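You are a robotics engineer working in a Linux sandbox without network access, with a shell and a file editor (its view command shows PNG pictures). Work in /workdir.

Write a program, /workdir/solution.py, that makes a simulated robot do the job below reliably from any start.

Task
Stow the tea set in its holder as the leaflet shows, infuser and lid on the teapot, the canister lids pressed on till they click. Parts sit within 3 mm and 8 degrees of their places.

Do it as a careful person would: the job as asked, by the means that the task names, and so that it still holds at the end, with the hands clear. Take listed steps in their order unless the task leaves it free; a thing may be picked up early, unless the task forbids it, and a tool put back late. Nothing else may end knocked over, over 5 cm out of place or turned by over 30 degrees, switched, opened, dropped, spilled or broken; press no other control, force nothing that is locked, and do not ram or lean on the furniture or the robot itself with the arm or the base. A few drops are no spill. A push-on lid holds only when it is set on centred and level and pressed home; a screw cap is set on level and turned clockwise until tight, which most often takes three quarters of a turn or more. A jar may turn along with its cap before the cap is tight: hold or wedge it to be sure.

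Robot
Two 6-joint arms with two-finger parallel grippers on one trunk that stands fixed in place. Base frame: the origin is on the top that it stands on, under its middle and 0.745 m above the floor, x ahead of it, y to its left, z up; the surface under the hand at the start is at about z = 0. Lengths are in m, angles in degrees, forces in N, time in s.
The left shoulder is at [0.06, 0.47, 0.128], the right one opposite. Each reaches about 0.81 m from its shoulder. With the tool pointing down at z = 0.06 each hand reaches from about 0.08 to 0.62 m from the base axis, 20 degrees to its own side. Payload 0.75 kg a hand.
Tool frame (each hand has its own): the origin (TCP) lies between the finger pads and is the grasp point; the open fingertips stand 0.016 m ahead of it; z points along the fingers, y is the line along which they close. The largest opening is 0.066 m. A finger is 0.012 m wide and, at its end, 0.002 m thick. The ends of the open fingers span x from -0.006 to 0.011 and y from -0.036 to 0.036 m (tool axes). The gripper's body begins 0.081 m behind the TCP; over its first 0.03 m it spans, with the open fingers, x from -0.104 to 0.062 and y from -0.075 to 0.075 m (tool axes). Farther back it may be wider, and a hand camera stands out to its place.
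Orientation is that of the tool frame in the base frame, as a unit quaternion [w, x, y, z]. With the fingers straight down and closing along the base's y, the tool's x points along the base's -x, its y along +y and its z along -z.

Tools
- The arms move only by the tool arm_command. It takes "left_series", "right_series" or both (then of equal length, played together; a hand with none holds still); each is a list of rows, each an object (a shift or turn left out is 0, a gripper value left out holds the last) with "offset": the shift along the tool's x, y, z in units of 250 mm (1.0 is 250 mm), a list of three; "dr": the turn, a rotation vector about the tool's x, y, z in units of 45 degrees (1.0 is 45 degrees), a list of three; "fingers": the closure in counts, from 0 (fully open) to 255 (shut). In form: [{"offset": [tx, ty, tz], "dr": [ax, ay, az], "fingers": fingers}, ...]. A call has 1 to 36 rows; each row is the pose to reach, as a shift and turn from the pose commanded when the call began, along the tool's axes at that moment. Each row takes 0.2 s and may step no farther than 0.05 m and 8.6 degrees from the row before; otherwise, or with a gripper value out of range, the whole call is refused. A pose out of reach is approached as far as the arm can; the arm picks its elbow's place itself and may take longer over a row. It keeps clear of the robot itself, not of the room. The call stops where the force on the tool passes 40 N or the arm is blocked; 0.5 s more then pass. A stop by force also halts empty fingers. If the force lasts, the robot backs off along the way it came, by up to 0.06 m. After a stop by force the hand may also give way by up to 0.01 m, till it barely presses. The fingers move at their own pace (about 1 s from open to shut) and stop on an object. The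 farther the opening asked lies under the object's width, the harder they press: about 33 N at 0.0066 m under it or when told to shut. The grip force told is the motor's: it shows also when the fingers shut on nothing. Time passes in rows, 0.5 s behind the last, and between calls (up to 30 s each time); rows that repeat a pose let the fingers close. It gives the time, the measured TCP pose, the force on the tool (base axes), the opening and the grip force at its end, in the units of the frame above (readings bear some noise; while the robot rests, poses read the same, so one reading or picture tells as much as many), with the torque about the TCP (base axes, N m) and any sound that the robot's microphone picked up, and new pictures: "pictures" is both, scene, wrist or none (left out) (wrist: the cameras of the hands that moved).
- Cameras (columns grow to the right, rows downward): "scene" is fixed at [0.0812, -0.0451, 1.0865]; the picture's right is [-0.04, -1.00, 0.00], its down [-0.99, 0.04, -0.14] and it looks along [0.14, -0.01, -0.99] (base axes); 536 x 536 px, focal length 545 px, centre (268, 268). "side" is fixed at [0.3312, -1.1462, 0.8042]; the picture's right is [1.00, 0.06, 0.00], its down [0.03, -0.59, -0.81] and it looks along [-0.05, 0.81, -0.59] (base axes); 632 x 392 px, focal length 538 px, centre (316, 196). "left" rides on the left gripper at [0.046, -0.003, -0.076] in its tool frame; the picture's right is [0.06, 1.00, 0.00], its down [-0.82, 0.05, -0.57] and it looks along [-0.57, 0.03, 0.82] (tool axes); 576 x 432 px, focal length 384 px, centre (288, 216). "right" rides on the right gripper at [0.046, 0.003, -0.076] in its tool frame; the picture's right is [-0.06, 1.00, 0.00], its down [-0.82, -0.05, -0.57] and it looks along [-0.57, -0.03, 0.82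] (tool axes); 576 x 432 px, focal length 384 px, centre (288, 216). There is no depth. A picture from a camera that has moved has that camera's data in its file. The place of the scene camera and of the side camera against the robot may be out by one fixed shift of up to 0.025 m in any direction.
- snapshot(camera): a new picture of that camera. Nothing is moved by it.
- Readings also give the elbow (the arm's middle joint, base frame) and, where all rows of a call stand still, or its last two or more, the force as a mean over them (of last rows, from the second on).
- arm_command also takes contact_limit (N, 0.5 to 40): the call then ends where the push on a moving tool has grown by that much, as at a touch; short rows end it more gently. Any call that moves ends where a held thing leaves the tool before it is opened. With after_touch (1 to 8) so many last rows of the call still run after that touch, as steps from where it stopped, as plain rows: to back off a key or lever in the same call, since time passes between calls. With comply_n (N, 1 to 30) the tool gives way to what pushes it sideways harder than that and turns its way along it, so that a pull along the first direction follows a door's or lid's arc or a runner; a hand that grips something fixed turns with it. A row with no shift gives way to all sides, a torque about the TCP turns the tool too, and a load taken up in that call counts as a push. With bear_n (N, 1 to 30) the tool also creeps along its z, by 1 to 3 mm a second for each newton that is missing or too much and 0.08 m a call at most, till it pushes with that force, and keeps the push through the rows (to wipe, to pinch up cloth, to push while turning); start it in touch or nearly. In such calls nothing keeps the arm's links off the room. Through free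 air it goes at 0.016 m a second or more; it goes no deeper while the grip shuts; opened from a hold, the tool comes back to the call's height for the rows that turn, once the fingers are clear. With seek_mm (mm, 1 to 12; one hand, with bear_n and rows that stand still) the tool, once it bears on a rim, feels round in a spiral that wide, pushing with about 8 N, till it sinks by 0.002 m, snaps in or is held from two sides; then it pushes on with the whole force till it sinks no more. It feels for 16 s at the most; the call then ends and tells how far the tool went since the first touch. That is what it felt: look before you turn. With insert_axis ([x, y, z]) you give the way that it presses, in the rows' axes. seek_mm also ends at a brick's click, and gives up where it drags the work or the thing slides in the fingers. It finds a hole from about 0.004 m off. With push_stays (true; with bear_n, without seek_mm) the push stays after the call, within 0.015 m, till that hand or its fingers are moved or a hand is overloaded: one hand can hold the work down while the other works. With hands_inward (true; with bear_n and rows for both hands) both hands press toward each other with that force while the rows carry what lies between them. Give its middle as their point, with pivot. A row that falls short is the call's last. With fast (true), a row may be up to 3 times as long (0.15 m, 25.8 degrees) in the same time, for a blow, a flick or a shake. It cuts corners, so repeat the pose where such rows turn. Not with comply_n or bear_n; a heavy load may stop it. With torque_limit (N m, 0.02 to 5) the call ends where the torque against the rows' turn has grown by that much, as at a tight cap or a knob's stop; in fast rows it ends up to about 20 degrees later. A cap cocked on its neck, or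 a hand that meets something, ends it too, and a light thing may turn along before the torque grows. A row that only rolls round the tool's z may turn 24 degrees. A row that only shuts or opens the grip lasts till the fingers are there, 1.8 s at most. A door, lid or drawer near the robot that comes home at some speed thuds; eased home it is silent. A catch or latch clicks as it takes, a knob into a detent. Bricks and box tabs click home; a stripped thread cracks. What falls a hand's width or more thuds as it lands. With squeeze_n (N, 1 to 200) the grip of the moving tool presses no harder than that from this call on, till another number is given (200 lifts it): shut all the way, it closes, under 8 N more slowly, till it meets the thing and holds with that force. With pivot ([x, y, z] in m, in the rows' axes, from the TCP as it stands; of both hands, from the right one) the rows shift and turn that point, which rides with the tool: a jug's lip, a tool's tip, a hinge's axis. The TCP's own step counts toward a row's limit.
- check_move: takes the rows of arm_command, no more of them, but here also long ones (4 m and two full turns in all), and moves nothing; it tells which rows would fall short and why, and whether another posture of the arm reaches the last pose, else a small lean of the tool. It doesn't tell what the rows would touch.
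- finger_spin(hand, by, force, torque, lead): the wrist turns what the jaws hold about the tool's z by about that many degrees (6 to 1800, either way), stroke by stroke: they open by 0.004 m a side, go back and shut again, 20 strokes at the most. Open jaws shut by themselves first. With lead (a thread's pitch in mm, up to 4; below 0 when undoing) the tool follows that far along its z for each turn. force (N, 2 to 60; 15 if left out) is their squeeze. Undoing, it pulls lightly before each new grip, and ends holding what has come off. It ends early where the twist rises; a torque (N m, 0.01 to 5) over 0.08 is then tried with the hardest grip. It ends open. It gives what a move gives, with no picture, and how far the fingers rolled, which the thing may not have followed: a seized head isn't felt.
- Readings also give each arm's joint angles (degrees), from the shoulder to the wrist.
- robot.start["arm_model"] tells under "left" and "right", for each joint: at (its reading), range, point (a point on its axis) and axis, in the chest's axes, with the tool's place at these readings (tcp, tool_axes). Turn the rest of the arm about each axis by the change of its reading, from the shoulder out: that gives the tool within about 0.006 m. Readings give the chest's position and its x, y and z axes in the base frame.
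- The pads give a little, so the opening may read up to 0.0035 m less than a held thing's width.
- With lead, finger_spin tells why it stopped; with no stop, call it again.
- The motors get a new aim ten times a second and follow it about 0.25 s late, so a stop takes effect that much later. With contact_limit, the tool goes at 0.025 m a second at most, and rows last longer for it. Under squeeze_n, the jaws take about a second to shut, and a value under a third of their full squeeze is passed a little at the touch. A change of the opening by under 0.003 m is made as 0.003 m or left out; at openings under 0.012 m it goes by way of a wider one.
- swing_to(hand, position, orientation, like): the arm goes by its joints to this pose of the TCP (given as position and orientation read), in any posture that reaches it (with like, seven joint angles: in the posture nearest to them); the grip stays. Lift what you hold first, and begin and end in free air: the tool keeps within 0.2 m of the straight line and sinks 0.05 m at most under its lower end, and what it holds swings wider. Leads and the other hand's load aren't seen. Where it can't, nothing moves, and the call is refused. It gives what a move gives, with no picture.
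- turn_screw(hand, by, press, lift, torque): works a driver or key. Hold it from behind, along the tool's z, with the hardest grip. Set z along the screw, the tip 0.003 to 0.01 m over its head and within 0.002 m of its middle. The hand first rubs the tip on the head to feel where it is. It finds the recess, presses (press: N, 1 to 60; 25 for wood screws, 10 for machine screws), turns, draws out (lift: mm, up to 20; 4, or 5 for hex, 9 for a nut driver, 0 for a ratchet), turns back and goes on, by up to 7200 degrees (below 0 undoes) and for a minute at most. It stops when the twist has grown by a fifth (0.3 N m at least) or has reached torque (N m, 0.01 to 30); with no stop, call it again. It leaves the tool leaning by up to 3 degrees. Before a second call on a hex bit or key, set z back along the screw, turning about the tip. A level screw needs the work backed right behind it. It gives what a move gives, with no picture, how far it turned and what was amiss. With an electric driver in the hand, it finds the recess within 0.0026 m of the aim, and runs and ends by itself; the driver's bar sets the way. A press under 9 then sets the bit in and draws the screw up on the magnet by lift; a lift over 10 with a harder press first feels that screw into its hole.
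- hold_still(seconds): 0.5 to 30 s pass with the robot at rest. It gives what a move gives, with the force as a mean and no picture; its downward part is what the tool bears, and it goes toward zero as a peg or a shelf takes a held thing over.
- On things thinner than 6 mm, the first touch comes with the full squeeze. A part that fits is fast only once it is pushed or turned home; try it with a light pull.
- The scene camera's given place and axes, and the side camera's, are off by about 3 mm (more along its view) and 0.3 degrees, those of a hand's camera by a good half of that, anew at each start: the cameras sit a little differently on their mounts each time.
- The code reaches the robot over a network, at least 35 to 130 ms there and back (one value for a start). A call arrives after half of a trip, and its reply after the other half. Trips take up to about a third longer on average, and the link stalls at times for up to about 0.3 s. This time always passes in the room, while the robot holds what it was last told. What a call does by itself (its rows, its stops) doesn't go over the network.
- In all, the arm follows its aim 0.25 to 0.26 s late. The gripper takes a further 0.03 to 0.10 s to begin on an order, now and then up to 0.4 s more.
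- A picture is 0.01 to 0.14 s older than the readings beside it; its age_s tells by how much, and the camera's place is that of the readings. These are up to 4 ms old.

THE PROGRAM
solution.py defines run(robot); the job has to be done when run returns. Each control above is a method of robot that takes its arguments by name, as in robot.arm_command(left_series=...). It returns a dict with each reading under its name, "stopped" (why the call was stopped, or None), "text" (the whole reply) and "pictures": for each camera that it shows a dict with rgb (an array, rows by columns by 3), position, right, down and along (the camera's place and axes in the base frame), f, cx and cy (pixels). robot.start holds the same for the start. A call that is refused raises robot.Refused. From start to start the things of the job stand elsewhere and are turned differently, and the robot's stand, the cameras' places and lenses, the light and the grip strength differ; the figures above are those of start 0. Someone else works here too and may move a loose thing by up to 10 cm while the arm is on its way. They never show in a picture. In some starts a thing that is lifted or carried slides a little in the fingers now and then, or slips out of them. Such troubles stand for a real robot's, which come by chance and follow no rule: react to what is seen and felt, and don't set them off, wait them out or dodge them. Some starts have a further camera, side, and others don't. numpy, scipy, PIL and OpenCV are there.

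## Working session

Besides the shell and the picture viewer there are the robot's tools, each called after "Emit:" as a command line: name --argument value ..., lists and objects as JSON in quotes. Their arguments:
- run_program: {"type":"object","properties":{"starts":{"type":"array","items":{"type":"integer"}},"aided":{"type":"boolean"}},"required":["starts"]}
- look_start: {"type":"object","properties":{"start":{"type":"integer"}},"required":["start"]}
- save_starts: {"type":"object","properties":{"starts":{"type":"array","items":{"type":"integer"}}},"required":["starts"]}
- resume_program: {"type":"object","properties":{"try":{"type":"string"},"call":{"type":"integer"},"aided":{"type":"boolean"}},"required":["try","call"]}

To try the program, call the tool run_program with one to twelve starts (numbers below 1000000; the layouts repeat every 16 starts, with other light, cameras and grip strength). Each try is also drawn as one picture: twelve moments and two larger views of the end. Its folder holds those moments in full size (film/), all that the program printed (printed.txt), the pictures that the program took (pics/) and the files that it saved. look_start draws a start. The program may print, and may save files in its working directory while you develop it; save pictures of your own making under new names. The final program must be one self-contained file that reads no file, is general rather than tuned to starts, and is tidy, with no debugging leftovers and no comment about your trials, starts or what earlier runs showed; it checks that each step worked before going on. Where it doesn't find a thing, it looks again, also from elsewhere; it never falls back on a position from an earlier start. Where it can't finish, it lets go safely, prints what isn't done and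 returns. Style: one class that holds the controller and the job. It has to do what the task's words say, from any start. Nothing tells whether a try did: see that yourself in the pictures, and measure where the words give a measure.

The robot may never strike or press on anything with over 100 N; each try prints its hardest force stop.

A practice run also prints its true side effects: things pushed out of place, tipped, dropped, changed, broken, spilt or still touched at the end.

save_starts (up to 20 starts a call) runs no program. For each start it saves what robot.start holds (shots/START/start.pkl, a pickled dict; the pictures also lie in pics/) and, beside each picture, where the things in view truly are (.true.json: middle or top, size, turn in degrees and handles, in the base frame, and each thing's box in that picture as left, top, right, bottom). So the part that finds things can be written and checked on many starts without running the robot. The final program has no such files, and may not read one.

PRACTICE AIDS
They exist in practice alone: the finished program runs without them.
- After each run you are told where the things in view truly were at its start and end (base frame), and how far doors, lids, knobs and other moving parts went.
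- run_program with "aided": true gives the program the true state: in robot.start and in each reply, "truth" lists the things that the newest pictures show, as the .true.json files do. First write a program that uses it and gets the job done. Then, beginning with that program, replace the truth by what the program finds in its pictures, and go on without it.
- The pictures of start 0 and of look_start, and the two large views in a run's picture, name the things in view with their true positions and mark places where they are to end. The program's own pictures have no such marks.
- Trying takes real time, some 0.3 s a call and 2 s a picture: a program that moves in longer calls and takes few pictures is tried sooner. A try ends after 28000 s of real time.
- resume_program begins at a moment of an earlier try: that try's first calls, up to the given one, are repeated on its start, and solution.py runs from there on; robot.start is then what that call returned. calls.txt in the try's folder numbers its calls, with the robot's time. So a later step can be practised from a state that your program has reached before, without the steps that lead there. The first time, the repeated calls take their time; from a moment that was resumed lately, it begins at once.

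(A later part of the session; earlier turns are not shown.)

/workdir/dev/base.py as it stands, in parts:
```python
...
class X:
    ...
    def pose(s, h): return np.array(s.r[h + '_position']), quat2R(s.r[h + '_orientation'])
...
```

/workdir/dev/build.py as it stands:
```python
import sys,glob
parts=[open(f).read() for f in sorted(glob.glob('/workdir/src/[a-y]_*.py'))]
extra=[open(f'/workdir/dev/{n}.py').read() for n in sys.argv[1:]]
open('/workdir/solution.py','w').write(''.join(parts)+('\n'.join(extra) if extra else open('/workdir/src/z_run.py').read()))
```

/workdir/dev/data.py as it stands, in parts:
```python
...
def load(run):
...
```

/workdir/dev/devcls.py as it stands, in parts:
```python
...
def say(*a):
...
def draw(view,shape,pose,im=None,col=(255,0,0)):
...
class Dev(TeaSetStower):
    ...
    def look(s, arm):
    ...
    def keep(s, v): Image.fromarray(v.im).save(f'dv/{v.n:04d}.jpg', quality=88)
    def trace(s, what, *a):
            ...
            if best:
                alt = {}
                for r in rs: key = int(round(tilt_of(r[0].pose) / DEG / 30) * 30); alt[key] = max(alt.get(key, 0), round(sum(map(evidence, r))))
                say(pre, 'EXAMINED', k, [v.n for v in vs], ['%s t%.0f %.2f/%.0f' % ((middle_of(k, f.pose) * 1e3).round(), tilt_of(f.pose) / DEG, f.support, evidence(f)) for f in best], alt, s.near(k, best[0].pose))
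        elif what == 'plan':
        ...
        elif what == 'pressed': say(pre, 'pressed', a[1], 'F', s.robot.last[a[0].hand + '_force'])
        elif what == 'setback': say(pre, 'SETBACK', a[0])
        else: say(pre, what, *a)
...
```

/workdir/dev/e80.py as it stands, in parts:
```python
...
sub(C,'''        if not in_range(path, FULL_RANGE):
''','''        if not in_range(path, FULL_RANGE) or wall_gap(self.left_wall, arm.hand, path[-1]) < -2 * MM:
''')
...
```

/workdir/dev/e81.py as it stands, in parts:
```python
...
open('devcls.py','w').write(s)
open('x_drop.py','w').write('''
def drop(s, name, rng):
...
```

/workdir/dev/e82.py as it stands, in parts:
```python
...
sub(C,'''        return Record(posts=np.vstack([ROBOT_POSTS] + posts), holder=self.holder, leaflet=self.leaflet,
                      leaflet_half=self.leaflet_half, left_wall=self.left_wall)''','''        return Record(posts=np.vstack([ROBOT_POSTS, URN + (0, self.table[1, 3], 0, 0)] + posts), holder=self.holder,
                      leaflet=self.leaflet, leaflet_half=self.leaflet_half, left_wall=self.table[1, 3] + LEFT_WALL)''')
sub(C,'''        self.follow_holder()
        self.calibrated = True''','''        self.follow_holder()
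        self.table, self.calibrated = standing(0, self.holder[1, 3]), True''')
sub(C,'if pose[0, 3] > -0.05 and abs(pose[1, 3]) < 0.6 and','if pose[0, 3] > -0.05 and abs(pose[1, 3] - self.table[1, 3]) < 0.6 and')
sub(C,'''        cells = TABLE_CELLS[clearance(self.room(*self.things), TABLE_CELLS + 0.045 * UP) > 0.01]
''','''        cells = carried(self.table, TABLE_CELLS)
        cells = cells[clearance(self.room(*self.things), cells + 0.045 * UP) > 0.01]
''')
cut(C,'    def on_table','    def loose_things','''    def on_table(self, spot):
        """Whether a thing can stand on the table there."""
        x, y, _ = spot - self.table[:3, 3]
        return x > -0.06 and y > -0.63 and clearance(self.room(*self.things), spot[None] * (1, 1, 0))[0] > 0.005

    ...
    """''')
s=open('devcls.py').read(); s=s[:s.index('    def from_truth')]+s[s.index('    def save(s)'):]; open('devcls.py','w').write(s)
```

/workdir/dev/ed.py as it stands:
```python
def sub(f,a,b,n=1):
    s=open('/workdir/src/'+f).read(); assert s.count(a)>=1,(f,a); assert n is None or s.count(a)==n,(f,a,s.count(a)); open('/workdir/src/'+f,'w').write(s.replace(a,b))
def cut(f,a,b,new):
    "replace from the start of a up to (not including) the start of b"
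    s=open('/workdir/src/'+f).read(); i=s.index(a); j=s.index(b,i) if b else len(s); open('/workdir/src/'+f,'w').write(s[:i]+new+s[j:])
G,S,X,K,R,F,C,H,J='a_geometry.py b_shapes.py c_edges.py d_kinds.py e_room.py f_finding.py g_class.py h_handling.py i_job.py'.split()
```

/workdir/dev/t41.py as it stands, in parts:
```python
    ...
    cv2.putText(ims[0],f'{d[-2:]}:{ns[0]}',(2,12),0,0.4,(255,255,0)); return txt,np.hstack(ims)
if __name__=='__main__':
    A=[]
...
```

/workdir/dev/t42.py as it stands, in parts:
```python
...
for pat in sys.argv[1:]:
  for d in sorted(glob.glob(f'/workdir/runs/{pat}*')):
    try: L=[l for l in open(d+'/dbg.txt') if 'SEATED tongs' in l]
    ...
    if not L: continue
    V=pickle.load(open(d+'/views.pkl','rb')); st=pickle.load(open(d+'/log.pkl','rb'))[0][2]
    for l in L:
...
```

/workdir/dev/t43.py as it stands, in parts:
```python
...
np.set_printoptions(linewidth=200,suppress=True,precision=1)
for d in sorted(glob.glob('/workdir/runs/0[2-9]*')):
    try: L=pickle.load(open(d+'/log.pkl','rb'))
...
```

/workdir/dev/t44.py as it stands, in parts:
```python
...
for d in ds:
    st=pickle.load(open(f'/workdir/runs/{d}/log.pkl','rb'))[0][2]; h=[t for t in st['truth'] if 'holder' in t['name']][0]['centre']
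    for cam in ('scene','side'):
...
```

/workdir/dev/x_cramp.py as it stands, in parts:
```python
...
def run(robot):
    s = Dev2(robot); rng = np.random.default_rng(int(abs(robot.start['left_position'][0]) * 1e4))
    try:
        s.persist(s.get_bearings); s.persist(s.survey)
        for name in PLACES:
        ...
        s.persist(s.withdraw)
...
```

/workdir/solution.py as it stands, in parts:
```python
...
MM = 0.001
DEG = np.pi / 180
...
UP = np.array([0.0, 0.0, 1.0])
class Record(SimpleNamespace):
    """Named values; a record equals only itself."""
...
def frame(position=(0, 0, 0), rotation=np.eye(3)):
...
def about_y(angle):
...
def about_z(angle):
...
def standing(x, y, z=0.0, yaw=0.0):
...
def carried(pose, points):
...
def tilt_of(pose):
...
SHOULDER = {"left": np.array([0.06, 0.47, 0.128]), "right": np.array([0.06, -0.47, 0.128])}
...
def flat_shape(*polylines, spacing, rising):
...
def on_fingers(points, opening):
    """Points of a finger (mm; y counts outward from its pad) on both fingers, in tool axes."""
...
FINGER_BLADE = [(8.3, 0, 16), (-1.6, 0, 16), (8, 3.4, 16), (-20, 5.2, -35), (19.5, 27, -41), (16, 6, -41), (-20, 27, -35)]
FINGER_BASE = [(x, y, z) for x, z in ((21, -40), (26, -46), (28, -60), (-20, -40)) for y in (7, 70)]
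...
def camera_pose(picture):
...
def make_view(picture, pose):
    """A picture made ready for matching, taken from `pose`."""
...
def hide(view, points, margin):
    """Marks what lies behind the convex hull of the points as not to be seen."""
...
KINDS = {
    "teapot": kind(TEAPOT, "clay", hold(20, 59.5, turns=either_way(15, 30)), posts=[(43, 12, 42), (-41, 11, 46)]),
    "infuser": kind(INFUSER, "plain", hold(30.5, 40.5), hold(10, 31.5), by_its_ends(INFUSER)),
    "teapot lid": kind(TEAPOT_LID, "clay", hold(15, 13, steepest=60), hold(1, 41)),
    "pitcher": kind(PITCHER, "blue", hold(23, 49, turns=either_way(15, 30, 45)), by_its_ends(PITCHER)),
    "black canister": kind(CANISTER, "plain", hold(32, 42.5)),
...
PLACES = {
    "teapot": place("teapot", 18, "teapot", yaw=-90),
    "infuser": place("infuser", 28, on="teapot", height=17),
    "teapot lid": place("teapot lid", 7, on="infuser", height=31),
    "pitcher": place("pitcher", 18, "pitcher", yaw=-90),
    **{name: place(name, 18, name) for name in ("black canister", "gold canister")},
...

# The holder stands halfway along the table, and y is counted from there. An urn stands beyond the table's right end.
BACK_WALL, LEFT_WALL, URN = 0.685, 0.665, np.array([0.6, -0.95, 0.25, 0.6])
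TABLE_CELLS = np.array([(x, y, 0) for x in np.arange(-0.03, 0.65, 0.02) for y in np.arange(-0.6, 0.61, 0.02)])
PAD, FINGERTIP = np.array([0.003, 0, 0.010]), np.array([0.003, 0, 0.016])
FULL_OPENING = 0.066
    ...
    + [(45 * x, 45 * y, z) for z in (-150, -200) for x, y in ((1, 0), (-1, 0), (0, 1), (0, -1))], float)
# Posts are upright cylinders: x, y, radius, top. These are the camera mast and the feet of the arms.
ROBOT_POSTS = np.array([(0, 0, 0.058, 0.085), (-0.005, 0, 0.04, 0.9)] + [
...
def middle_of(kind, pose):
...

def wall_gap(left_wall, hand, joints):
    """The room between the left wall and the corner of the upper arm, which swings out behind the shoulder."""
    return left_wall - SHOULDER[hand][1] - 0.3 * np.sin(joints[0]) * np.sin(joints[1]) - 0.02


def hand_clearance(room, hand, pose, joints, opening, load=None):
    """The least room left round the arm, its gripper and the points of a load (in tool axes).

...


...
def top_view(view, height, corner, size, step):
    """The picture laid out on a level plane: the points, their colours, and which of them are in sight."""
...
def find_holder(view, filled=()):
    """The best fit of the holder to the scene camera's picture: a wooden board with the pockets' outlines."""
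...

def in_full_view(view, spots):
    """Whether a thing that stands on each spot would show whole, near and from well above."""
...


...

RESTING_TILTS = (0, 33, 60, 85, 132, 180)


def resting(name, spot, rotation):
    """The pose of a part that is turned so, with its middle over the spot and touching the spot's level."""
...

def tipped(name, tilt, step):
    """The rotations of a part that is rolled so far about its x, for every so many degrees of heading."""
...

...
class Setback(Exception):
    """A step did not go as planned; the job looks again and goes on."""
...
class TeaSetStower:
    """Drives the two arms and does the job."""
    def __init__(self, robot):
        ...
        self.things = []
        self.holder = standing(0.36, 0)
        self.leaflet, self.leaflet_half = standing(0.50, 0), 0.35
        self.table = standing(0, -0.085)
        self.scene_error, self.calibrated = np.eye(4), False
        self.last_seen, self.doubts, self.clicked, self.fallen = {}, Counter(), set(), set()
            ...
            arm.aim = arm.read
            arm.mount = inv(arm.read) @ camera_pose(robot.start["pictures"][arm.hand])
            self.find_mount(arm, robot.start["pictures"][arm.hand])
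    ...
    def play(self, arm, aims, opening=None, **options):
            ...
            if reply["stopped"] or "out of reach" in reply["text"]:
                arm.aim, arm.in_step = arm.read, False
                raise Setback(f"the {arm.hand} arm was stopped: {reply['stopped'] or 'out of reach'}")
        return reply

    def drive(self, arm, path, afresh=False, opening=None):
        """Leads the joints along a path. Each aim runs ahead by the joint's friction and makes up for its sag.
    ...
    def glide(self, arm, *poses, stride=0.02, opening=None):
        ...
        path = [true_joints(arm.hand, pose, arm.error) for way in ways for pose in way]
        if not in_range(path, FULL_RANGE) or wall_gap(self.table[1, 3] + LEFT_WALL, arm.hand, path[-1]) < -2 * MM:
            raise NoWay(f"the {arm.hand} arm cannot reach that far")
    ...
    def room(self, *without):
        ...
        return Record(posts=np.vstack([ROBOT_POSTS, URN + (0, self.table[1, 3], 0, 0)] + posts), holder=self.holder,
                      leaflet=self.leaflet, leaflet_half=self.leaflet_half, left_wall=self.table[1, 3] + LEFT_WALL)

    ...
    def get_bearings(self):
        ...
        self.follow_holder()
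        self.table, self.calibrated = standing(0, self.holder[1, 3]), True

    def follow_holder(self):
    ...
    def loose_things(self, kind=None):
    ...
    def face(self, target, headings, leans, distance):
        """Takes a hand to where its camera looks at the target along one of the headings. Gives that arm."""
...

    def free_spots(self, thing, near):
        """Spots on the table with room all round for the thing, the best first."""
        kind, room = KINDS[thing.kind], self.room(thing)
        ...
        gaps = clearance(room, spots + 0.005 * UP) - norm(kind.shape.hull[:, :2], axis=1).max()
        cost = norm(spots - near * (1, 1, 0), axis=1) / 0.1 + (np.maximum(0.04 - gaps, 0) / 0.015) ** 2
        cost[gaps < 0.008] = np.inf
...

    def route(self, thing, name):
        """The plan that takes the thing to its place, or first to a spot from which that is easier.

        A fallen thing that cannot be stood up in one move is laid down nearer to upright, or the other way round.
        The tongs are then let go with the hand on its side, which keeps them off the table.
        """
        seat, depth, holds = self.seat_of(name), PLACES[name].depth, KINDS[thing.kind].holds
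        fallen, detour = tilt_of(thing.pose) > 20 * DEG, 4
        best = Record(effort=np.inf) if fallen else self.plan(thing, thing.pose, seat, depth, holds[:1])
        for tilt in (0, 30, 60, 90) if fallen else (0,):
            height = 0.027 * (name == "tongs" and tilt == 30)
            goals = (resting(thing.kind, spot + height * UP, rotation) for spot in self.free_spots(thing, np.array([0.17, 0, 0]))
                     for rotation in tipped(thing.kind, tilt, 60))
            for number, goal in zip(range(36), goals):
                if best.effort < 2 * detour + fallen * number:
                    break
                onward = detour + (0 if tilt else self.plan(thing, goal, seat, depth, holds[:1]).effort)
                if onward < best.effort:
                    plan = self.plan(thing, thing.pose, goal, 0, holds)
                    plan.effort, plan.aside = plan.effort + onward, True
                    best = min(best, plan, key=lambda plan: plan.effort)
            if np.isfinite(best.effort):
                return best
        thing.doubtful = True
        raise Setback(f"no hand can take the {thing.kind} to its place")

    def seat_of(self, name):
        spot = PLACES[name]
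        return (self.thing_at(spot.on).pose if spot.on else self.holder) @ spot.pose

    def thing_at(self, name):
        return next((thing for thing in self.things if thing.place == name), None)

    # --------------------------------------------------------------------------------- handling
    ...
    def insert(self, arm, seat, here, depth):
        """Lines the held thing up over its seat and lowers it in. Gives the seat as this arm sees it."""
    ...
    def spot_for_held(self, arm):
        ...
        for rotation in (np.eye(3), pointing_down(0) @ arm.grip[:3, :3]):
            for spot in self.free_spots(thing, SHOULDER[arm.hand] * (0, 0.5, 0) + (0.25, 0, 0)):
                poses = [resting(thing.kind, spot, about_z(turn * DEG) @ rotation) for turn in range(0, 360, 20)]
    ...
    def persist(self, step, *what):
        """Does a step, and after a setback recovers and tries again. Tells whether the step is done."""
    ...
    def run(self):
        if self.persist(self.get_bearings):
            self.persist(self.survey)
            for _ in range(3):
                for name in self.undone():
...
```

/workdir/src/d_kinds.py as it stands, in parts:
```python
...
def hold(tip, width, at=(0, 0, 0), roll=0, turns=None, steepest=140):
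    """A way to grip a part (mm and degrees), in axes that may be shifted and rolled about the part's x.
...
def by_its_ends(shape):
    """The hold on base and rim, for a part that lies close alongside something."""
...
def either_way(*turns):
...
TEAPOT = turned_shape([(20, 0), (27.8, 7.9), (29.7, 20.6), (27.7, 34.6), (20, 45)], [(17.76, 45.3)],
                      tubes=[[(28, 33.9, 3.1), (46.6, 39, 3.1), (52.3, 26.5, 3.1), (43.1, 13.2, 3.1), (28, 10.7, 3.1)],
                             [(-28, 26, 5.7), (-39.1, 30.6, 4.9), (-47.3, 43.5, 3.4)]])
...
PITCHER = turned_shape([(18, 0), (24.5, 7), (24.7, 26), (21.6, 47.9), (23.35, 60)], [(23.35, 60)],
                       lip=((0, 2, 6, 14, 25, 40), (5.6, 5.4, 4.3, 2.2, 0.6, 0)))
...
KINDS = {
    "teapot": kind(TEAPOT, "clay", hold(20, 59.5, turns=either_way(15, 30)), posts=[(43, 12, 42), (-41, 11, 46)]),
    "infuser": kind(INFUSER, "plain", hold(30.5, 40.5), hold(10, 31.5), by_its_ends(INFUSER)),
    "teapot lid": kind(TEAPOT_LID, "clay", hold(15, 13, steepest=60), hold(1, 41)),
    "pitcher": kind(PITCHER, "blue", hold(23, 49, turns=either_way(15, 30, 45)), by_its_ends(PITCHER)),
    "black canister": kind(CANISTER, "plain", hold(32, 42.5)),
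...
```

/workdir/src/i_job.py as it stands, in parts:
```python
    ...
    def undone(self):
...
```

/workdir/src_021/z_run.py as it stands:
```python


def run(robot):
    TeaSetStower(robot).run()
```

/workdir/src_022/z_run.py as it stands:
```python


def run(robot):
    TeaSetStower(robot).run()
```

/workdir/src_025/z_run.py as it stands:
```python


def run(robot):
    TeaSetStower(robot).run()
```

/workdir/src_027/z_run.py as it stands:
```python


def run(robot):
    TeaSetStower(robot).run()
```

View /workdir/v/a.png

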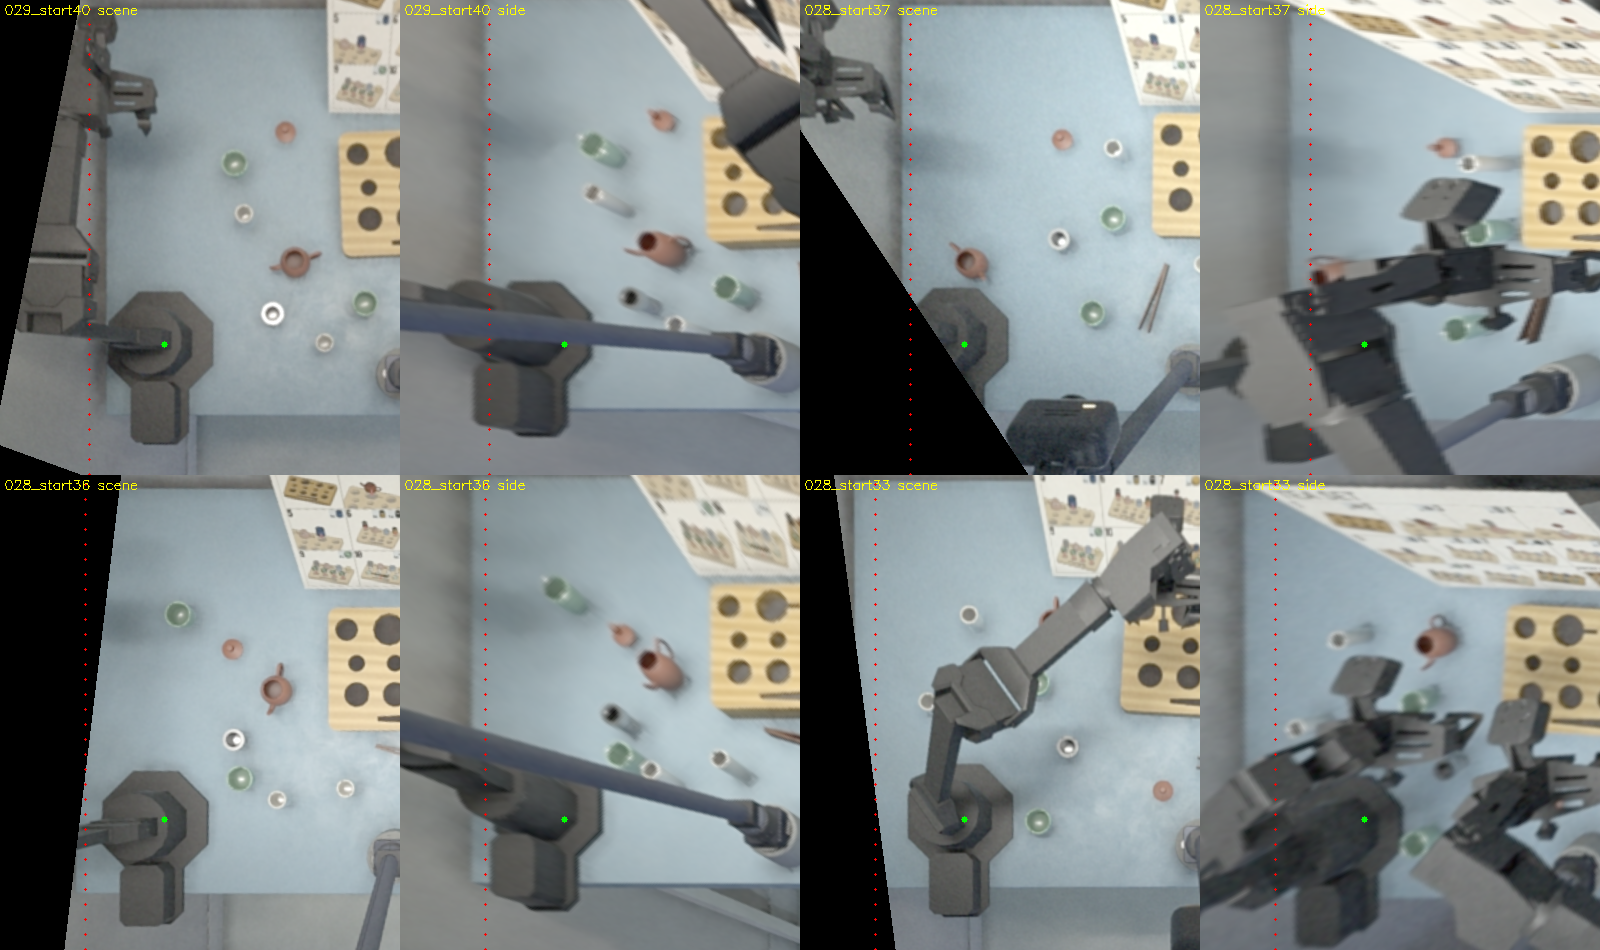

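```bash
cd /workdir; cat > dev/t45.py <<'E'
import sys,pickle,glob,re
sys.path.insert(0,'/workdir')
from solution import *
np.set_printoptions(linewidth=200,suppress=True,precision=3)
def edge(v,axis,lo,hi,sign):
    corner,size=((0.0,lo),(340,int((hi-lo)/0.002))) if axis==1 else ((lo,-0.55),(int((hi-lo)/0.002),550))
    pts,col,seen=top_view(v,0,corner,size,0.002)
    b=np.log((col[...,2]+5)/(col[...,0]+5))
    if axis==0: b,seen=b.T,seen.T
    d=sign*(b[:,:-4]-b[:,4:]); ok=seen[:,:-4]&seen[:,4:]
    sc=np.where(ok,np.clip(d,-0.15,0.15),0).sum(0)/np.maximum(ok.sum(0),50); i=sc.argmax()
    return lo+0.002*(i+2),sc[i]
res={}
for d in sorted(glob.glob('/workdir/runs/0[2-9]*')):
    n=int(d.split('start')[1])
    try: L=pickle.load(open(d+'/log.pkl','rb')); V=pickle.load(open(d+'/views.pkl','rb'))
    except: continue
    if n in res: continue
    st=L[0][2]; out=[]; hs=[v['holder'] for v in V.values() if v.get('sweep')]
    if not hs: continue
    views=[]
    for k,v in V.items():
        if v.get('sweep'):
            w=make_view(dict(st['pictures'][v['hand']],rgb=v['rgb']),v['pose'])
            for part in (FINGER_BLADE,FINGER_BASE):
                for p in on_fingers(part,v['width']): hide(w,carried(v['tool'],p),4)
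            views.append(w)
    for cam in ('scene','side'):
        if cam in st['pictures']:
            w=make_view(st['pictures'][cam],camera_pose(st['pictures'][cam])); f=find_holder(w)
            if cam=='side': out.append('side holder %.2f d%s'%(f.support,((f.pose-hs[0])[:3,3]*1e3).round()))
            if f.support>0.5: w.pose=frame((hs[0]-f.pose)[:3,3])@w.pose; views.append(w)
    E=[max((edge(w,*a) for w in views[:14]+views[-2:]),key=lambda e:e[1]) for a in ((1,0.54,0.9,1),(1,-0.95,-0.54,-1),(0,0.62,0.8,1),(0,-0.15,-0.02,-1))]
    res[n]='%2d lay %2d holder %s'%(n,n%16,hs[0][:2,3])+' '.join(' %.3f(%.2f)'%e for e in E)+' dy %.3f '%(E[0][0]-hs[0][1,3])+' '.join(out)
for n in sorted(res,key=lambda n:(n%16,n)): print(res[n])
E
OMP_NUM_THREADS=1 python dev/t45.py; grep -l "leant" runs/*/dbg.txt; grep -h "leant" runs/02[0-8]*/dbg.txt | cut -c1-150 | head
```

```text
 0 lay  0 holder [0.349 0.021] 0.680(0.15)  -0.640(0.14)  0.722(0.13)  -0.076(0.15) dy 0.659 side holder 0.98 d[ 4.  1. 22.]
16 lay  0 holder [0.349 0.02 ] 0.680(0.15)  -0.636(0.15)  0.718(0.15)  -0.078(0.15) dy 0.660 side holder 0.95 d[-3. -2. 12.]
32 lay  0 holder [0.349 0.02 ] 0.674(0.15)  -0.640(0.12)  0.718(0.15)  -0.078(0.12) dy 0.654 side holder 0.92 d[-4.  1. 16.]
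 1 lay  1 holder [ 0.367 -0.014] 0.682(0.15)  -0.636(0.14)  0.720(0.14)  -0.084(0.15) dy 0.696 side holder 0.94 d[ 4. -4. 19.]
17 lay  1 holder [ 0.367 -0.016] 0.680(0.15)  -0.646(0.15)  0.716(0.14)  -0.082(0.14) dy 0.696 side holder 0.96 d[ 1. -3. 21.]
33 lay  1 holder [ 0.366 -0.015] 0.682(0.15)  -0.636(0.14)  0.716(0.15)  -0.082(0.13) dy 0.697 side holder 0.93 d[ 1. -3. 21.]
 2 lay  2 holder [ 0.354 -0.001] 0.680(0.15)  -0.650(0.15)  0.716(0.15)  -0.026(0.04) dy 0.681 side holder 0.96 d[-4.  1. 13.]
18 lay  2 holder [ 0.354 -0.001] 0.680(0.15)  -0.642(0.12)  0.716(0.15)  -0.082(0.14) dy 0.681 side holder 0.98 d[-1. -5. 19.]
34 lay  2 holder [ 0.354 -0.002] 0.678(0.15)  -0.666(0.15)  0.716(0.14)  -0.082(0.15) dy 0.680 side holder 0.66 d[ 0.  6. 16.]
 3 lay  3 holder [0.362 0.047] 0.678(0.15)  -0.642(0.14)  0.712(0.15)  -0.084(0.15) dy 0.631 side holder 0.61 d[ 9. -0. 20.]
19 lay  3 holder [0.362 0.046] 0.676(0.15)  -0.646(0.15)  0.714(0.15)  -0.092(0.13) dy 0.630 side holder 0.98 d[10.  2. 19.]
35 lay  3 holder [0.36  0.048] 0.682(0.15)  -0.638(0.11)  0.716(0.15)  -0.086(0.14) dy 0.634 side holder 0.71 d[ 9. -1. 17.]
 4 lay  4 holder [ 0.357 -0.039] 0.632(0.15)  -0.692(0.13)  0.722(0.15)  -0.082(0.14) dy 0.671 side holder 0.98 d[ 2.  3. 24.]
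20 lay  4 holder [ 0.358 -0.037] 0.632(0.15)  -0.686(0.12)  0.712(0.15)  -0.080(0.12) dy 0.669 side holder 0.70 d[ 7. -5. 13.]
36 lay  4 holder [ 0.357 -0.04 ] 0.630(0.15)  -0.700(0.15)  0.716(0.15)  -0.082(0.14) dy 0.670 side holder 0.82 d[10.  7. 12.]
 5 lay  5 holder [ 0.375 -0.09 ] 0.580(0.15)  -0.762(0.15)  0.722(0.15)  -0.080(0.13) dy 0.670 side holder 0.95 d[-1.  7. 15.]
21 lay  5 holder [ 0.376 -0.089] 0.576(0.15)  -0.744(0.15)  0.718(0.15)  -0.080(0.15) dy 0.665 side holder 0.98 d[ 2.  0. 18.]
37 lay  5 holder [ 0.376 -0.09 ] 0.574(0.15)  -0.770(0.15)  0.720(0.15)  -0.082(0.10) dy 0.664 side holder 0.98 d[-0.  6. 16.]
 6 lay  6 holder [0.347 0.036] 0.682(0.15)  -0.644(0.15)  0.714(0.15)  -0.084(0.14) dy 0.646 side holder 0.98 d[10.  2. 18.]
22 lay  6 holder [0.347 0.037] 0.680(0.15)  -0.650(0.15)  0.710(0.15)  -0.084(0.14) dy 0.643 side holder 0.76 d[12.  3. 11.]
38 lay  6 holder [0.347 0.037] 0.682(0.15)  -0.640(0.15)  0.712(0.15)  -0.084(0.13) dy 0.645 side holder 0.85 d[ 6.  8. 18.]
 7 lay  7 holder [0.378 0.122] 0.782(0.07)  -0.582(0.07)  0.712(0.14)  -0.086(0.15) dy 0.660 side holder 0.98 d[10.  0. 14.]
23 lay  7 holder [0.377 0.122] 0.784(0.07)  -0.626(0.10)  0.710(0.15)  -0.084(0.15) dy 0.662 side holder 0.99 d[-2.  1. 15.]
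39 lay  7 holder [0.378 0.121] 0.780(0.15)  -0.578(0.15)  0.714(0.15)  -0.084(0.14) dy 0.659 side holder 0.98 d[10. -1. 19.]
 8 lay  8 holder [ 0.347 -0.043] 0.580(0.15)  -0.748(0.15)  0.714(0.13)  -0.096(0.11) dy 0.623 side holder 0.79 d[ 8. -2. 10.]
24 lay  8 holder [ 0.347 -0.046] 0.578(0.15)  -0.736(0.13)  0.712(0.15)  -0.082(0.14) dy 0.624 side holder 0.66 d[ 4. -0. 11.]
40 lay  8 holder [ 0.347 -0.044] 0.580(0.15)  -0.734(0.11)  0.714(0.15)  -0.080(0.11) dy 0.624 side holder 0.22 d[-7. 72. 15.]
 9 lay  9 holder [0.327 0.002] 0.684(0.15)  -0.638(0.14)  0.724(0.14)  -0.080(0.15) dy 0.682 side holder 0.97 d[-3.  2. 19.]
41 lay  9 holder [0.326 0.   ] 0.676(0.15)  -0.652(0.15)  0.716(0.15)  -0.080(0.15) dy 0.676 side holder 0.88 d[ 2.  3. 13.]
10 lay 10 holder [0.35  0.019] 0.682(0.15)  -0.640(0.15)  0.720(0.15)  -0.078(0.15) dy 0.663 side holder 0.99 d[-3.  3. 16.]
26 lay 10 holder [0.35 0.02] 0.682(0.15)  -0.640(0.15)  0.722(0.15)  -0.076(0.15) dy 0.662 side holder 0.95 d[-3.  7. 17.]
11 lay 11 holder [0.376 0.129] 0.786(0.07)  -0.592(0.07)  0.726(0.14)  -0.080(0.15) dy 0.657 side holder 0.93 d[ 8. -2. 17.]
27 lay 11 holder [0.376 0.129] 0.786(0.08)  -0.652(0.09)  0.726(0.13)  -0.080(0.15) dy 0.657 side holder 0.87 d[ 7. -6. 15.]
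12 lay 12 holder [0.346 0.117] 0.786(0.15)  -0.558(0.07)  0.722(0.15)  -0.082(0.13) dy 0.669 side holder 0.98 d[-2. -1. 18.]
28 lay 12 holder [0.348 0.117] 0.790(0.06)  -0.562(0.08)  0.712(0.15)  -0.088(0.13) dy 0.673 side holder 0.98 d[ 2.  2. 23.]
29 lay 13 holder [0.355 0.011] 0.676(0.15)  -0.642(0.12)  0.712(0.15)  -0.078(0.15) dy 0.665 side holder 0.99 d[ 3.  1. 23.]
14 lay 14 holder [0.354 0.11 ] 0.782(0.15)  -0.564(0.06)  0.718(0.14)  -0.084(0.15) dy 0.672 side holder 0.98 d[ 2. -1. 17.]
30 lay 14 holder [0.353 0.111] 0.786(0.15)  -0.548(0.12)  0.716(0.12)  -0.084(0.14) dy 0.675 side holder 0.97 d[ 9. -2. 10.]
15 lay 15 holder [0.366 0.123] 0.780(0.15)  -0.556(0.07)  0.722(0.14)  -0.078(0.15) dy 0.657 side holder 0.91 d[-3. -1. 17.]
runs/025_start21/dbg.txt
runs/029_start40/dbg.txt
   # 263 arm_command the left upper arm leant on something, up to 44 N | hardest press of base, trunk or arm so far: 44 N | stopped in row 7 (left han
   # 264 swing_to the left upper arm leant on something, up to 5 N | hardest press of base, trunk or arm so far: 44 N
   # 265 arm_command the left upper arm leant on something, up to 28 N | hardest press of base, trunk or arm so far: 44 N
   # 266 arm_command the left upper arm leant on something, up to 32 N | hardest press of base, trunk or arm so far: 44 N
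```

```bash
cd /workdir/dev; cat > e3.py <<'E'
from ed import *
cut(R,"# The holder stands halfway","TABLE_CELLS =",'''# For the table, y is counted from its middle. Its left end is against a wall, and an urn stands beyond its right end.
TABLE_HALF, BACK_WALL, LEFT_WALL, URN = 0.66, 0.685, 0.67, np.array([0.6, -0.95, 0.25, 0.6])
''')
cut(R,"def wall_gap(","def hand_clearance(",'''def wall_gap(left_wall, hand, joints):
    """The room between the left wall and the top of the upper arm, which swings out behind the shoulder."""
    return left_wall - SHOULDER[hand][1] - (UPPER_ARM_TOP @ (about_z(joints[0]) @ about_y(joints[1]))[1]).max()


''')
sub(R,"# Posts are upright","UPPER_ARM_TOP = np.array([(x, y, 0.3) for x in (-0.015, 0.08) for y in (-0.055, 0.055)])\n# Posts are upright")
sub(F,"def in_full_view(",'''def find_table_end(view):
    """The y at which the table's blue gives way to the wall, or None."""
    points, colours, seen = top_view(view, 0, (0.2, 0.55), (240, 160), 2 * MM)
    blueness = np.log((colours[..., 2] + 5) / (colours[..., 0] + 5))
    both = seen[:, :-4] & seen[:, 4:]
    drop = (np.clip(blueness[:, :-4] - blueness[:, 4:], -0.3, 0.3) * both).sum(0) / np.maximum(both.sum(0), 40)
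    return points[0, drop.argmax() + 2, 1] if drop.max() > 0.08 else None


def in_full_view(''')
sub(C,'''        self.holder = standing(0.36, 0)
        self.leaflet, self.leaflet_half = standing(0.50, 0), 0.35
        self.table = standing(0, -0.085)
''','''        # Till they have been seen, the hands keep clear of where the holder, the leaflet and the wall may be.
        self.holder, self.leaflet, self.leaflet_half = standing(0.36, 0), standing(0.50, 0), 0.35
        self.table, self.left_wall = standing(0, 0), SHOULDER["left"][1] + 0.12
''')
sub(C,"wall_gap(self.table[1, 3] + LEFT_WALL, arm.hand, path[-1])","wall_gap(self.left_wall, arm.hand, path[-1])")
sub(C,"left_wall=self.table[1, 3] + LEFT_WALL)","left_wall=self.left_wall)")
sub(C,'''                arm.aim, arm.in_step = arm.read, False
                raise''','''                arm.aim, arm.in_step = arm.read, False
                gap = wall_gap(self.left_wall, arm.hand, arm.joints)
                if "upper arm" in str(reply["stopped"]) and gap < 0.04:
                    self.left_wall -= max(gap, 0) + 0.008
                raise''')
sub(C,'''        self.table, self.calibrated = standing(0, self.holder[1, 3]), True
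''','''        self.calibrated = True

    def find_wall(self):
        arm = self.face(np.array([0.45, 0.62, 0]), DEG * np.arange(15, 70, 15), (10, 20, 0), 0.33)
        view = self.look(arm)
        end = find_table_end(view)
        self.trace("wall", view, end)
        if end is None:
            raise Setback("the table's left end does not show")
        self.table, self.left_wall = standing(0, end - TABLE_HALF), end + 0.01
''')
sub(R,"TABLE_HALF, BACK_WALL, LEFT_WALL, URN = 0.66, 0.685, 0.67, ","TABLE_HALF, BACK_WALL, URN = 0.66, 0.685, ")
sub(J,"            self.persist(self.survey)\n","            self.persist(self.find_wall)\n            self.persist(self.survey)\n")

sub(H,'''    def free_spots(self, thing, near):
        """Spots on the table with room all round for the thing, the best first."""''','''    def free_spots(self, thing, *near):
        """Spots on the table with room all round for the thing, first those near one of the given points."""''')
sub(H,"cost = norm(spots - near * (1, 1, 0), axis=1) / 0.1 + ","cost = norm(spots[:, None] - near, axis=2).min(1) / 0.1 + ")
cut(H,"    def route(","    def seat_of(",'''    def route(self, thing, name):
        """The plan that takes the thing to its place, or first to a spot from which that is easier.

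        A fallen thing that cannot be stood up in one move is let go so near to upright that it stands up by itself,
        or else laid down another way round. The tongs are let go a little higher, as the hand is then on its side.
        """
        def goals(tilt):
            height = 0.027 * (name == "tongs" and tilt == 30)
            for spot in self.free_spots(thing, *BEFORE_ARM.values()) if fallen else self.free_spots(thing, BETWEEN_ARMS):
                yield from (resting(thing.kind, spot + height * UP, rotation) for rotation in tipped(thing.kind, tilt, 60))

        def onward(goal, tilt):
            if tilt == LYING:
                return min(60, *(self.plan(thing, goal, upright, 0, holds).effort for upright in itertools.islice(goals(0), 3)))
            return 0 if fallen else self.plan(thing, goal, seat, depth, holds[:1]).effort

        seat, depth, holds = self.seat_of(name), PLACES[name].depth, KINDS[thing.kind].holds
        fallen, detour = tilt_of(thing.pose) > 20 * DEG, 4
        best = Record(effort=np.inf) if fallen else self.plan(thing, thing.pose, seat, depth, holds[:1])
        for tilt in [tilt for tilt in (0, 15, 30, 60) if stands_up(thing.kind, tilt)] + [LYING] if fallen else [0]:
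            for number, goal in zip(range(36), goals(tilt)):
                if best.effort < 2 * detour + fallen * number * (1 + (tilt == LYING)):
                    break
                plan = self.plan(thing, thing.pose, goal, 0, holds)
                if plan.effort + detour < best.effort:
                    plan.effort, plan.aside = plan.effort + detour + onward(goal, tilt), True
                    best = min(best, plan, key=lambda plan: plan.effort)
            if np.isfinite(best.effort):
                return best
        thing.doubtful = True
        raise Setback(f"no hand can take the {thing.kind} to its place")

''')
sub(F,"RESTING_TILTS = (0, 33, 60, 85, 132, 180)\n",'''LYING = 85
RESTING_TILTS = (0, 33, 60, LYING, 132, 180)
''')
sub(F,"def tipped(",'''def stands_up(name, tilt):
    """Whether a part that is let go at this tilt (degrees) falls back onto its foot."""
    shape = KINDS[name].shape
    return tilt * DEG < 0.9 * np.arctan2(norm(shape.body[0]), shape.height / 2)


def tipped(''')
sub(R,"PAD, FINGERTIP =",'''BETWEEN_ARMS, BEFORE_ARM = (0.17, 0, 0), {"left": (0.25, 0.24, 0), "right": (0.25, -0.24, 0)}
PAD, FINGERTIP =''')
sub(J,"self.free_spots(thing, SHOULDER[arm.hand] * (0, 0.5, 0) + (0.25, 0, 0))","self.free_spots(thing, BEFORE_ARM[arm.hand])")
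E
python e3.py; python - <<'E'
s=open('devcls.py').read()
s=s.replace("        elif what == 'setback':","        elif what == 'wall':\n            v, end = a; v.im = draw(v, flat_shape([(200, (end or 0.5) * 1e3, 0), (700, (end or 0.5) * 1e3, 0)], spacing=10, rising=False), np.eye(4)); s.keep(v); say(pre, 'WALL', end)\n        elif what == 'setback':")
open('devcls.py','w').write(s)
for f in ('x_drop.py','x_cramp.py'):
    s=open(f).read().replace("s.persist(s.survey)","s.persist(s.find_wall); s.persist(s.survey)"); open(f,'w').write(s)
E
cd ..; python dev/build.py; cat > dev/t46.py <<'E'
"offline route for recorded fallen poses, and for every standing thing of recorded surveys"
import sys,pickle,glob,re,time
sys.path.insert(0,'/workdir')
from solution import *
from multiprocessing import Pool
np.set_printoptions(linewidth=200,suppress=True,precision=2)
EDGE={4:.63,5:.578,8:.578,7:.785,11:.785,12:.785,14:.785,15:.785}
def stower(d,v):
    st=pickle.load(open(d+'/log.pkl','rb'))[0][2]; s=TeaSetStower(Record(start=st)); e=EDGE.get(int(d.split('start')[1])%16,.68)
    s.holder,s.leaflet,s.leaflet_half=v['holder'],v['leaflet'],0.21; s.table,s.left_wall=standing(0,e-TABLE_HALF),e+0.01
    s.things=[Record(kind=k,pose=p,place=pl,doubtful=False,evidence=0) for k,p,pl in v['things']]; return s
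def job(a):
    d,n,k=a; V=pickle.load(open(d+'/views.pkl','rb')); v=V[min(m for m in V if m>n)]; s=stower(d,v)
    t=max(s.loose_things(k),key=lambda t:tilt_of(t.pose)); name=[p for p in PLACES if PLACES[p].kind==k][0]; out='%s %d %s %s t%.0f:'%(d[-11:],n,k,middle_of(k,t.pose)[:2],tilt_of(t.pose)/DEG)
    for _ in range(4):
        t0=time.time()
        try: p=s.route(t,name)
        except Setback as e: return out+' NONE'
        out+=' -> %s t%.0f %s e%.0f h%d %.0fs'%(p.arm.hand[0],tilt_of(p.goal)/DEG,middle_of(k,p.goal)[:2],p.effort,KINDS[k].holds.index(p.hold),time.time()-t0); t.pose=p.goal
        if tilt_of(p.goal)<70*DEG: break
    return out
if __name__=='__main__':
    A=[]
    for pat in sys.argv[1:]:
      for d in sorted(glob.glob(f'/workdir/runs/{pat}*')):
        for l in open(d+'/dbg.txt'):
            m=re.match(r' *(\d+) .*EXAMINED (.*?) \[.*?\] t(\d+)',l)
            if m and int(m[3])>30 and (not A or A[-1][2]!=m[2] or int(m[1])-A[-1][1]>12): A.append((d,int(m[1]),m[2]))
    cv2.setNumThreads(1); print('\n'.join(Pool(2).map(job,A,1)))
E
OMP_NUM_THREADS=1 python dev/t46.py 029
```

```text
029_start40 151 pitcher [ 0.15 -0.28] t89: -> r t85 [0.22 0.2 ] e84 h1 11s -> l t85 [0.32 0.23] e67 h1 20s -> l t85 [0.32 0.23] e67 h1 18s -> l t85 [0.32 0.23] e67 h1 15s
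029_start40 176 pitcher [ 0.2  -0.15] t93: -> r t85 [0.22 0.2 ] e76 h1 13s -> l t85 [0.32 0.23] e67 h1 20s -> l t85 [0.32 0.23] e67 h1 18s -> l t85 [0.32 0.23] e67 h1 14s
029_start40 202 pitcher [ 0.2  -0.12] t88: -> l t85 [0.22 0.2 ] e75 h1 21s -> l t85 [0.32 0.23] e67 h1 23s -> l t85 [0.32 0.23] e67 h1 17s -> l t85 [0.32 0.23] e67 h1 17s
029_start40 227 pitcher [ 0.15 -0.09] t74: -> r t85 [ 0.22 -0.28] e68 h1 23s -> r t85 [ 0.22 -0.28] e67 h1 16s -> r t85 [ 0.22 -0.28] e67 h1 15s -> r t85 [ 0.22 -0.28] e67 h1 15s
029_start40 420 aroma cup [0.16 0.17] t88: -> l t0 [0.33 0.23] e18 h0 6s
029_start40 444 aroma cup [0.3  0.14] t89: -> l t85 [0.24 0.27] e22 h2 50s -> l t0 [ 0.19 -0.25] e15 h0 3s
029_start40 468 aroma cup [0.17 0.02] t88: -> l t15 [0.24 0.27] e28 h1 22s
029_start40 494 aroma cup [ 0.1  -0.01] t89: -> r t85 [ 0.25 -0.27] e18 h0 46s -> r t0 [0.19 0.24] e15 h0 3s
029_start40 521 aroma cup [0.1  0.01] t87: -> r t85 [ 0.25 -0.27] e19 h2 44s -> r t0 [0.19 0.24] e14 h0 3s
029_start40 546 aroma cup [0.17 0.02] t87: -> r t15 [ 0.25 -0.27] e33 h1 23s
029_start40 573 aroma cup [0.09 0.01] t90: -> r t85 [ 0.25 -0.27] e20 h0 44s -> r t0 [0.19 0.24] e15 h0 3s
029_start40 600 aroma cup [ 0.18 -0.12] t89: -> r t0 [ 0.34 -0.31] e23 h0 7s
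029_start40 676 tasting cup [0.24 0.28] t86: -> l t0 [0.22 0.33] e18 h0 3s
029_start40 700 tasting cup [0.2  0.01] t86: -> r t0 [ 0.34 -0.33] e31 h0 6s
029_start41 105 infuser [0.13 0.24] t78: -> l t0 [0.34 0.23] e20 h0 10s
029_start41 130 infuser [0.3  0.19] t79: -> l t15 [0.27 0.3 ] e31 h0 33s
029_start41 202 pitcher [ 0.11 -0.25] t91: -> r t85 [ 0.28 -0.31] e68 h1 20s -> r t85 [ 0.28 -0.31] e67 h1 15s -> r t85 [ 0.28 -0.31] e67 h1 15s -> r t85 [ 0.28 -0.31] e67 h1 15s
029_start41 226 pitcher [ 0.31 -0.2 ] t93: -> r t85 [ 0.28 -0.3 ] e67 h1 17s -> r t85 [ 0.28 -0.3 ] e67 h1 13s -> r t85 [ 0.28 -0.3 ] e67 h1 14s -> r t85 [ 0.28 -0.3 ] e67 h1 14s
029_start41 460 aroma cup [0.16 0.29] t88: -> l t0 [0.2  0.32] e17 h0 4s
029_start41 484 aroma cup [0.18 0.04] t90: -> r t85 [ 0.25 -0.24] e20 h2 44s -> r t0 [ 0.22 -0.28] e16 h0 3s
029_start41 508 aroma cup [0.16 0.07] t89: -> l t0 [0.33 0.29] e23 h0 5s
029_start41 575 tasting cup [0.31 0.24] t86: -> l t0 [0.25 0.32] e16 h0 2s
029_start41 599 tasting cup [0.28 0.19] t86: -> l t0 [0.32 0.23] e19 h0 3s
```

```bash
cd /workdir/dev; cat > e4.py <<'E'
from ed import *
sub(K,'hold(23, 49, turns=either_way(15, 30, 45)), by_its_ends(PITCHER))','hold(23, 49, turns=either_way(15, 30, 45)), hold(23, 49), by_its_ends(PITCHER))')
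sub(K,'hold(20, 59.5, turns=either_way(15, 30)), posts=','hold(20, 59.5, turns=either_way(15, 30)), by_its_ends(TEAPOT),\n                   posts=')
E
python e4.py; cd ..; python dev/build.py; sed -i 's/if m and int(m\[3\])>30 and/if m and int(m[3])>30 and (not os.environ.get("K") or os.environ["K"] in m[2]) and/; s/^import sys,/import os,sys,/' dev/t46.py; K=pitcher OMP_NUM_THREADS=1 python dev/t46.py 029
cat > dev/t47.py <<'E'
"offline route for every thing of recorded surveys, in order"
from t46 import *
def job(d):
    V=pickle.load(open(d+'/views.pkl','rb')); v=max((v for v in V.values() if not any(t[2] for t in v['things'])),key=lambda v:len(v['things'])-bool(v['held'])); s=stower(d,v); out=d[-11:]+' %d:'%len(s.things)
    for name in PLACES:
        if not s.loose_things(PLACES[name].kind) or PLACES[name].on in s.undone(): out+=' ?'+name; continue
        t=min(s.loose_things(PLACES[name].kind),key=lambda t:-t.pose[1,3])
        try:
            p=s.route(t,name); out+=' %s%.0f%s'%(p.arm.hand[0],p.effort,'A'*p.aside)
            if p.effort>14: out+='(%s %s)'%(name,t.pose[:2,3])
        except Setback: out+=' NONE(%s %s)'%(name,t.pose[:2,3])
        t.pose,t.place=s.seat_of(name),name
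    return out
if __name__=='__main__':
    D={}
    for d in sorted(glob.glob('/workdir/runs/02[0-9]*')):
        if os.path.exists(d+'/views.pkl') and not d.split('/')[-1].startswith(('023','024')): D[int(d.split('start')[1])%16]=d
    cv2.setNumThreads(1); print('\n'.join(Pool(2).map(job,[D[k] for k in sorted(D)],1)))
E
cd dev; OMP_NUM_THREADS=1 python t47.py
```

```text
029_start40 151 pitcher [ 0.15 -0.28] t89: -> r t0 [0.25 0.24] e20 h1 3s
029_start40 176 pitcher [ 0.2  -0.15] t93: -> r t85 [0.22 0.2 ] e31 h2 35s -> l t0 [0.25 0.24] e19 h1 5s
029_start40 202 pitcher [ 0.2  -0.12] t88: -> r t0 [0.25 0.24] e21 h1 4s
029_start40 227 pitcher [ 0.15 -0.09] t74: -> l t0 [0.25 0.24] e18 h1 7s
028_start32 17: l1 l0 l0 r2 r4A r0 r4A r0 l0 l0 r0 r0 l1 l0 r0 r0 l1
028_start33 17: l1 l1 l1 r1 r4A r0 l3 r0 l0 l0 r0 r0 l0 l1 r0 r0 r3
028_start34 17: l0 l3 l1 r0 r4A r0 r4A r0 l0 l0 r5 r0 l0 l0 r0 r0 l1
028_start35 17: l0 l0 l0 r3 r4A r0 r4A r0 l1 l0 r1 r0 l0 r1 r0 r0 l3
028_start36 17: l1 l1 l1 r1 r4A r0 r8 r0 l0 r1 r0 r0 l0 l0 r0 r1 r1
028_start37 17: l9A l5 l4 r1 r6 r0 r6 r0 l0 r0 r0 r0 l0 l1 r0 r0 r2
028_start38 17: l1 l1 l0 r4 r5A r0 r6A r0 l0 l0 l0 r0 l0 l0 r0 r0 r1
028_start39 17: l1 l2 l0 l3 r4A r2 l1 r3 l0 l0 r4 r1 l0 l1 l2 r0 l3
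029_start40 17: ?teapot ?infuser ?teapot lid r21A(pitcher [ 0.17 -0.12]) r5 r0 l3 r0 l0 l0 r2 r0 l0 l0 r0 r0 l1
029_start41 17: l0 l0 l0 r0 r5A r0 r4A r3 l0 l0 r0 r0 l0 l0 r0 r0 l10A
022_start26 18: l0 l1 l0 r3 l1 r0 l4 r0 l0 l0 r0 r1 l0 l0 r0 r0 l3
022_start27 17: l1 l2 l0 r7 l0 r2 l3 r3 l0 l0 r4 r1 l0 l0 r2 r0 l3
022_start28 17: l0 l0 l0 r6A l7 r1 r5A r1 l0 l0 l1 l0 l2 l1 r1 r0 l1
027_start29 17: l0 l1 l1 r1 r4A r0 r4A r0 l1 r1 r0 r0 l0 l0 l0 r0 l3
027_start30 17: l1 l0 l0 r4 l2 r1 r5A r1 l0 l0 l1 r0 l0 l0 r1 r0 l3
022_start15 17: l0 l0 l0 r5 r4A r1 l6 r1 l0 l0 l1 r1 l0 l0 l0 r0 l3
```

```bash
cd /workdir; python dev/build.py devcls x_all
```

```text
(no output)
```

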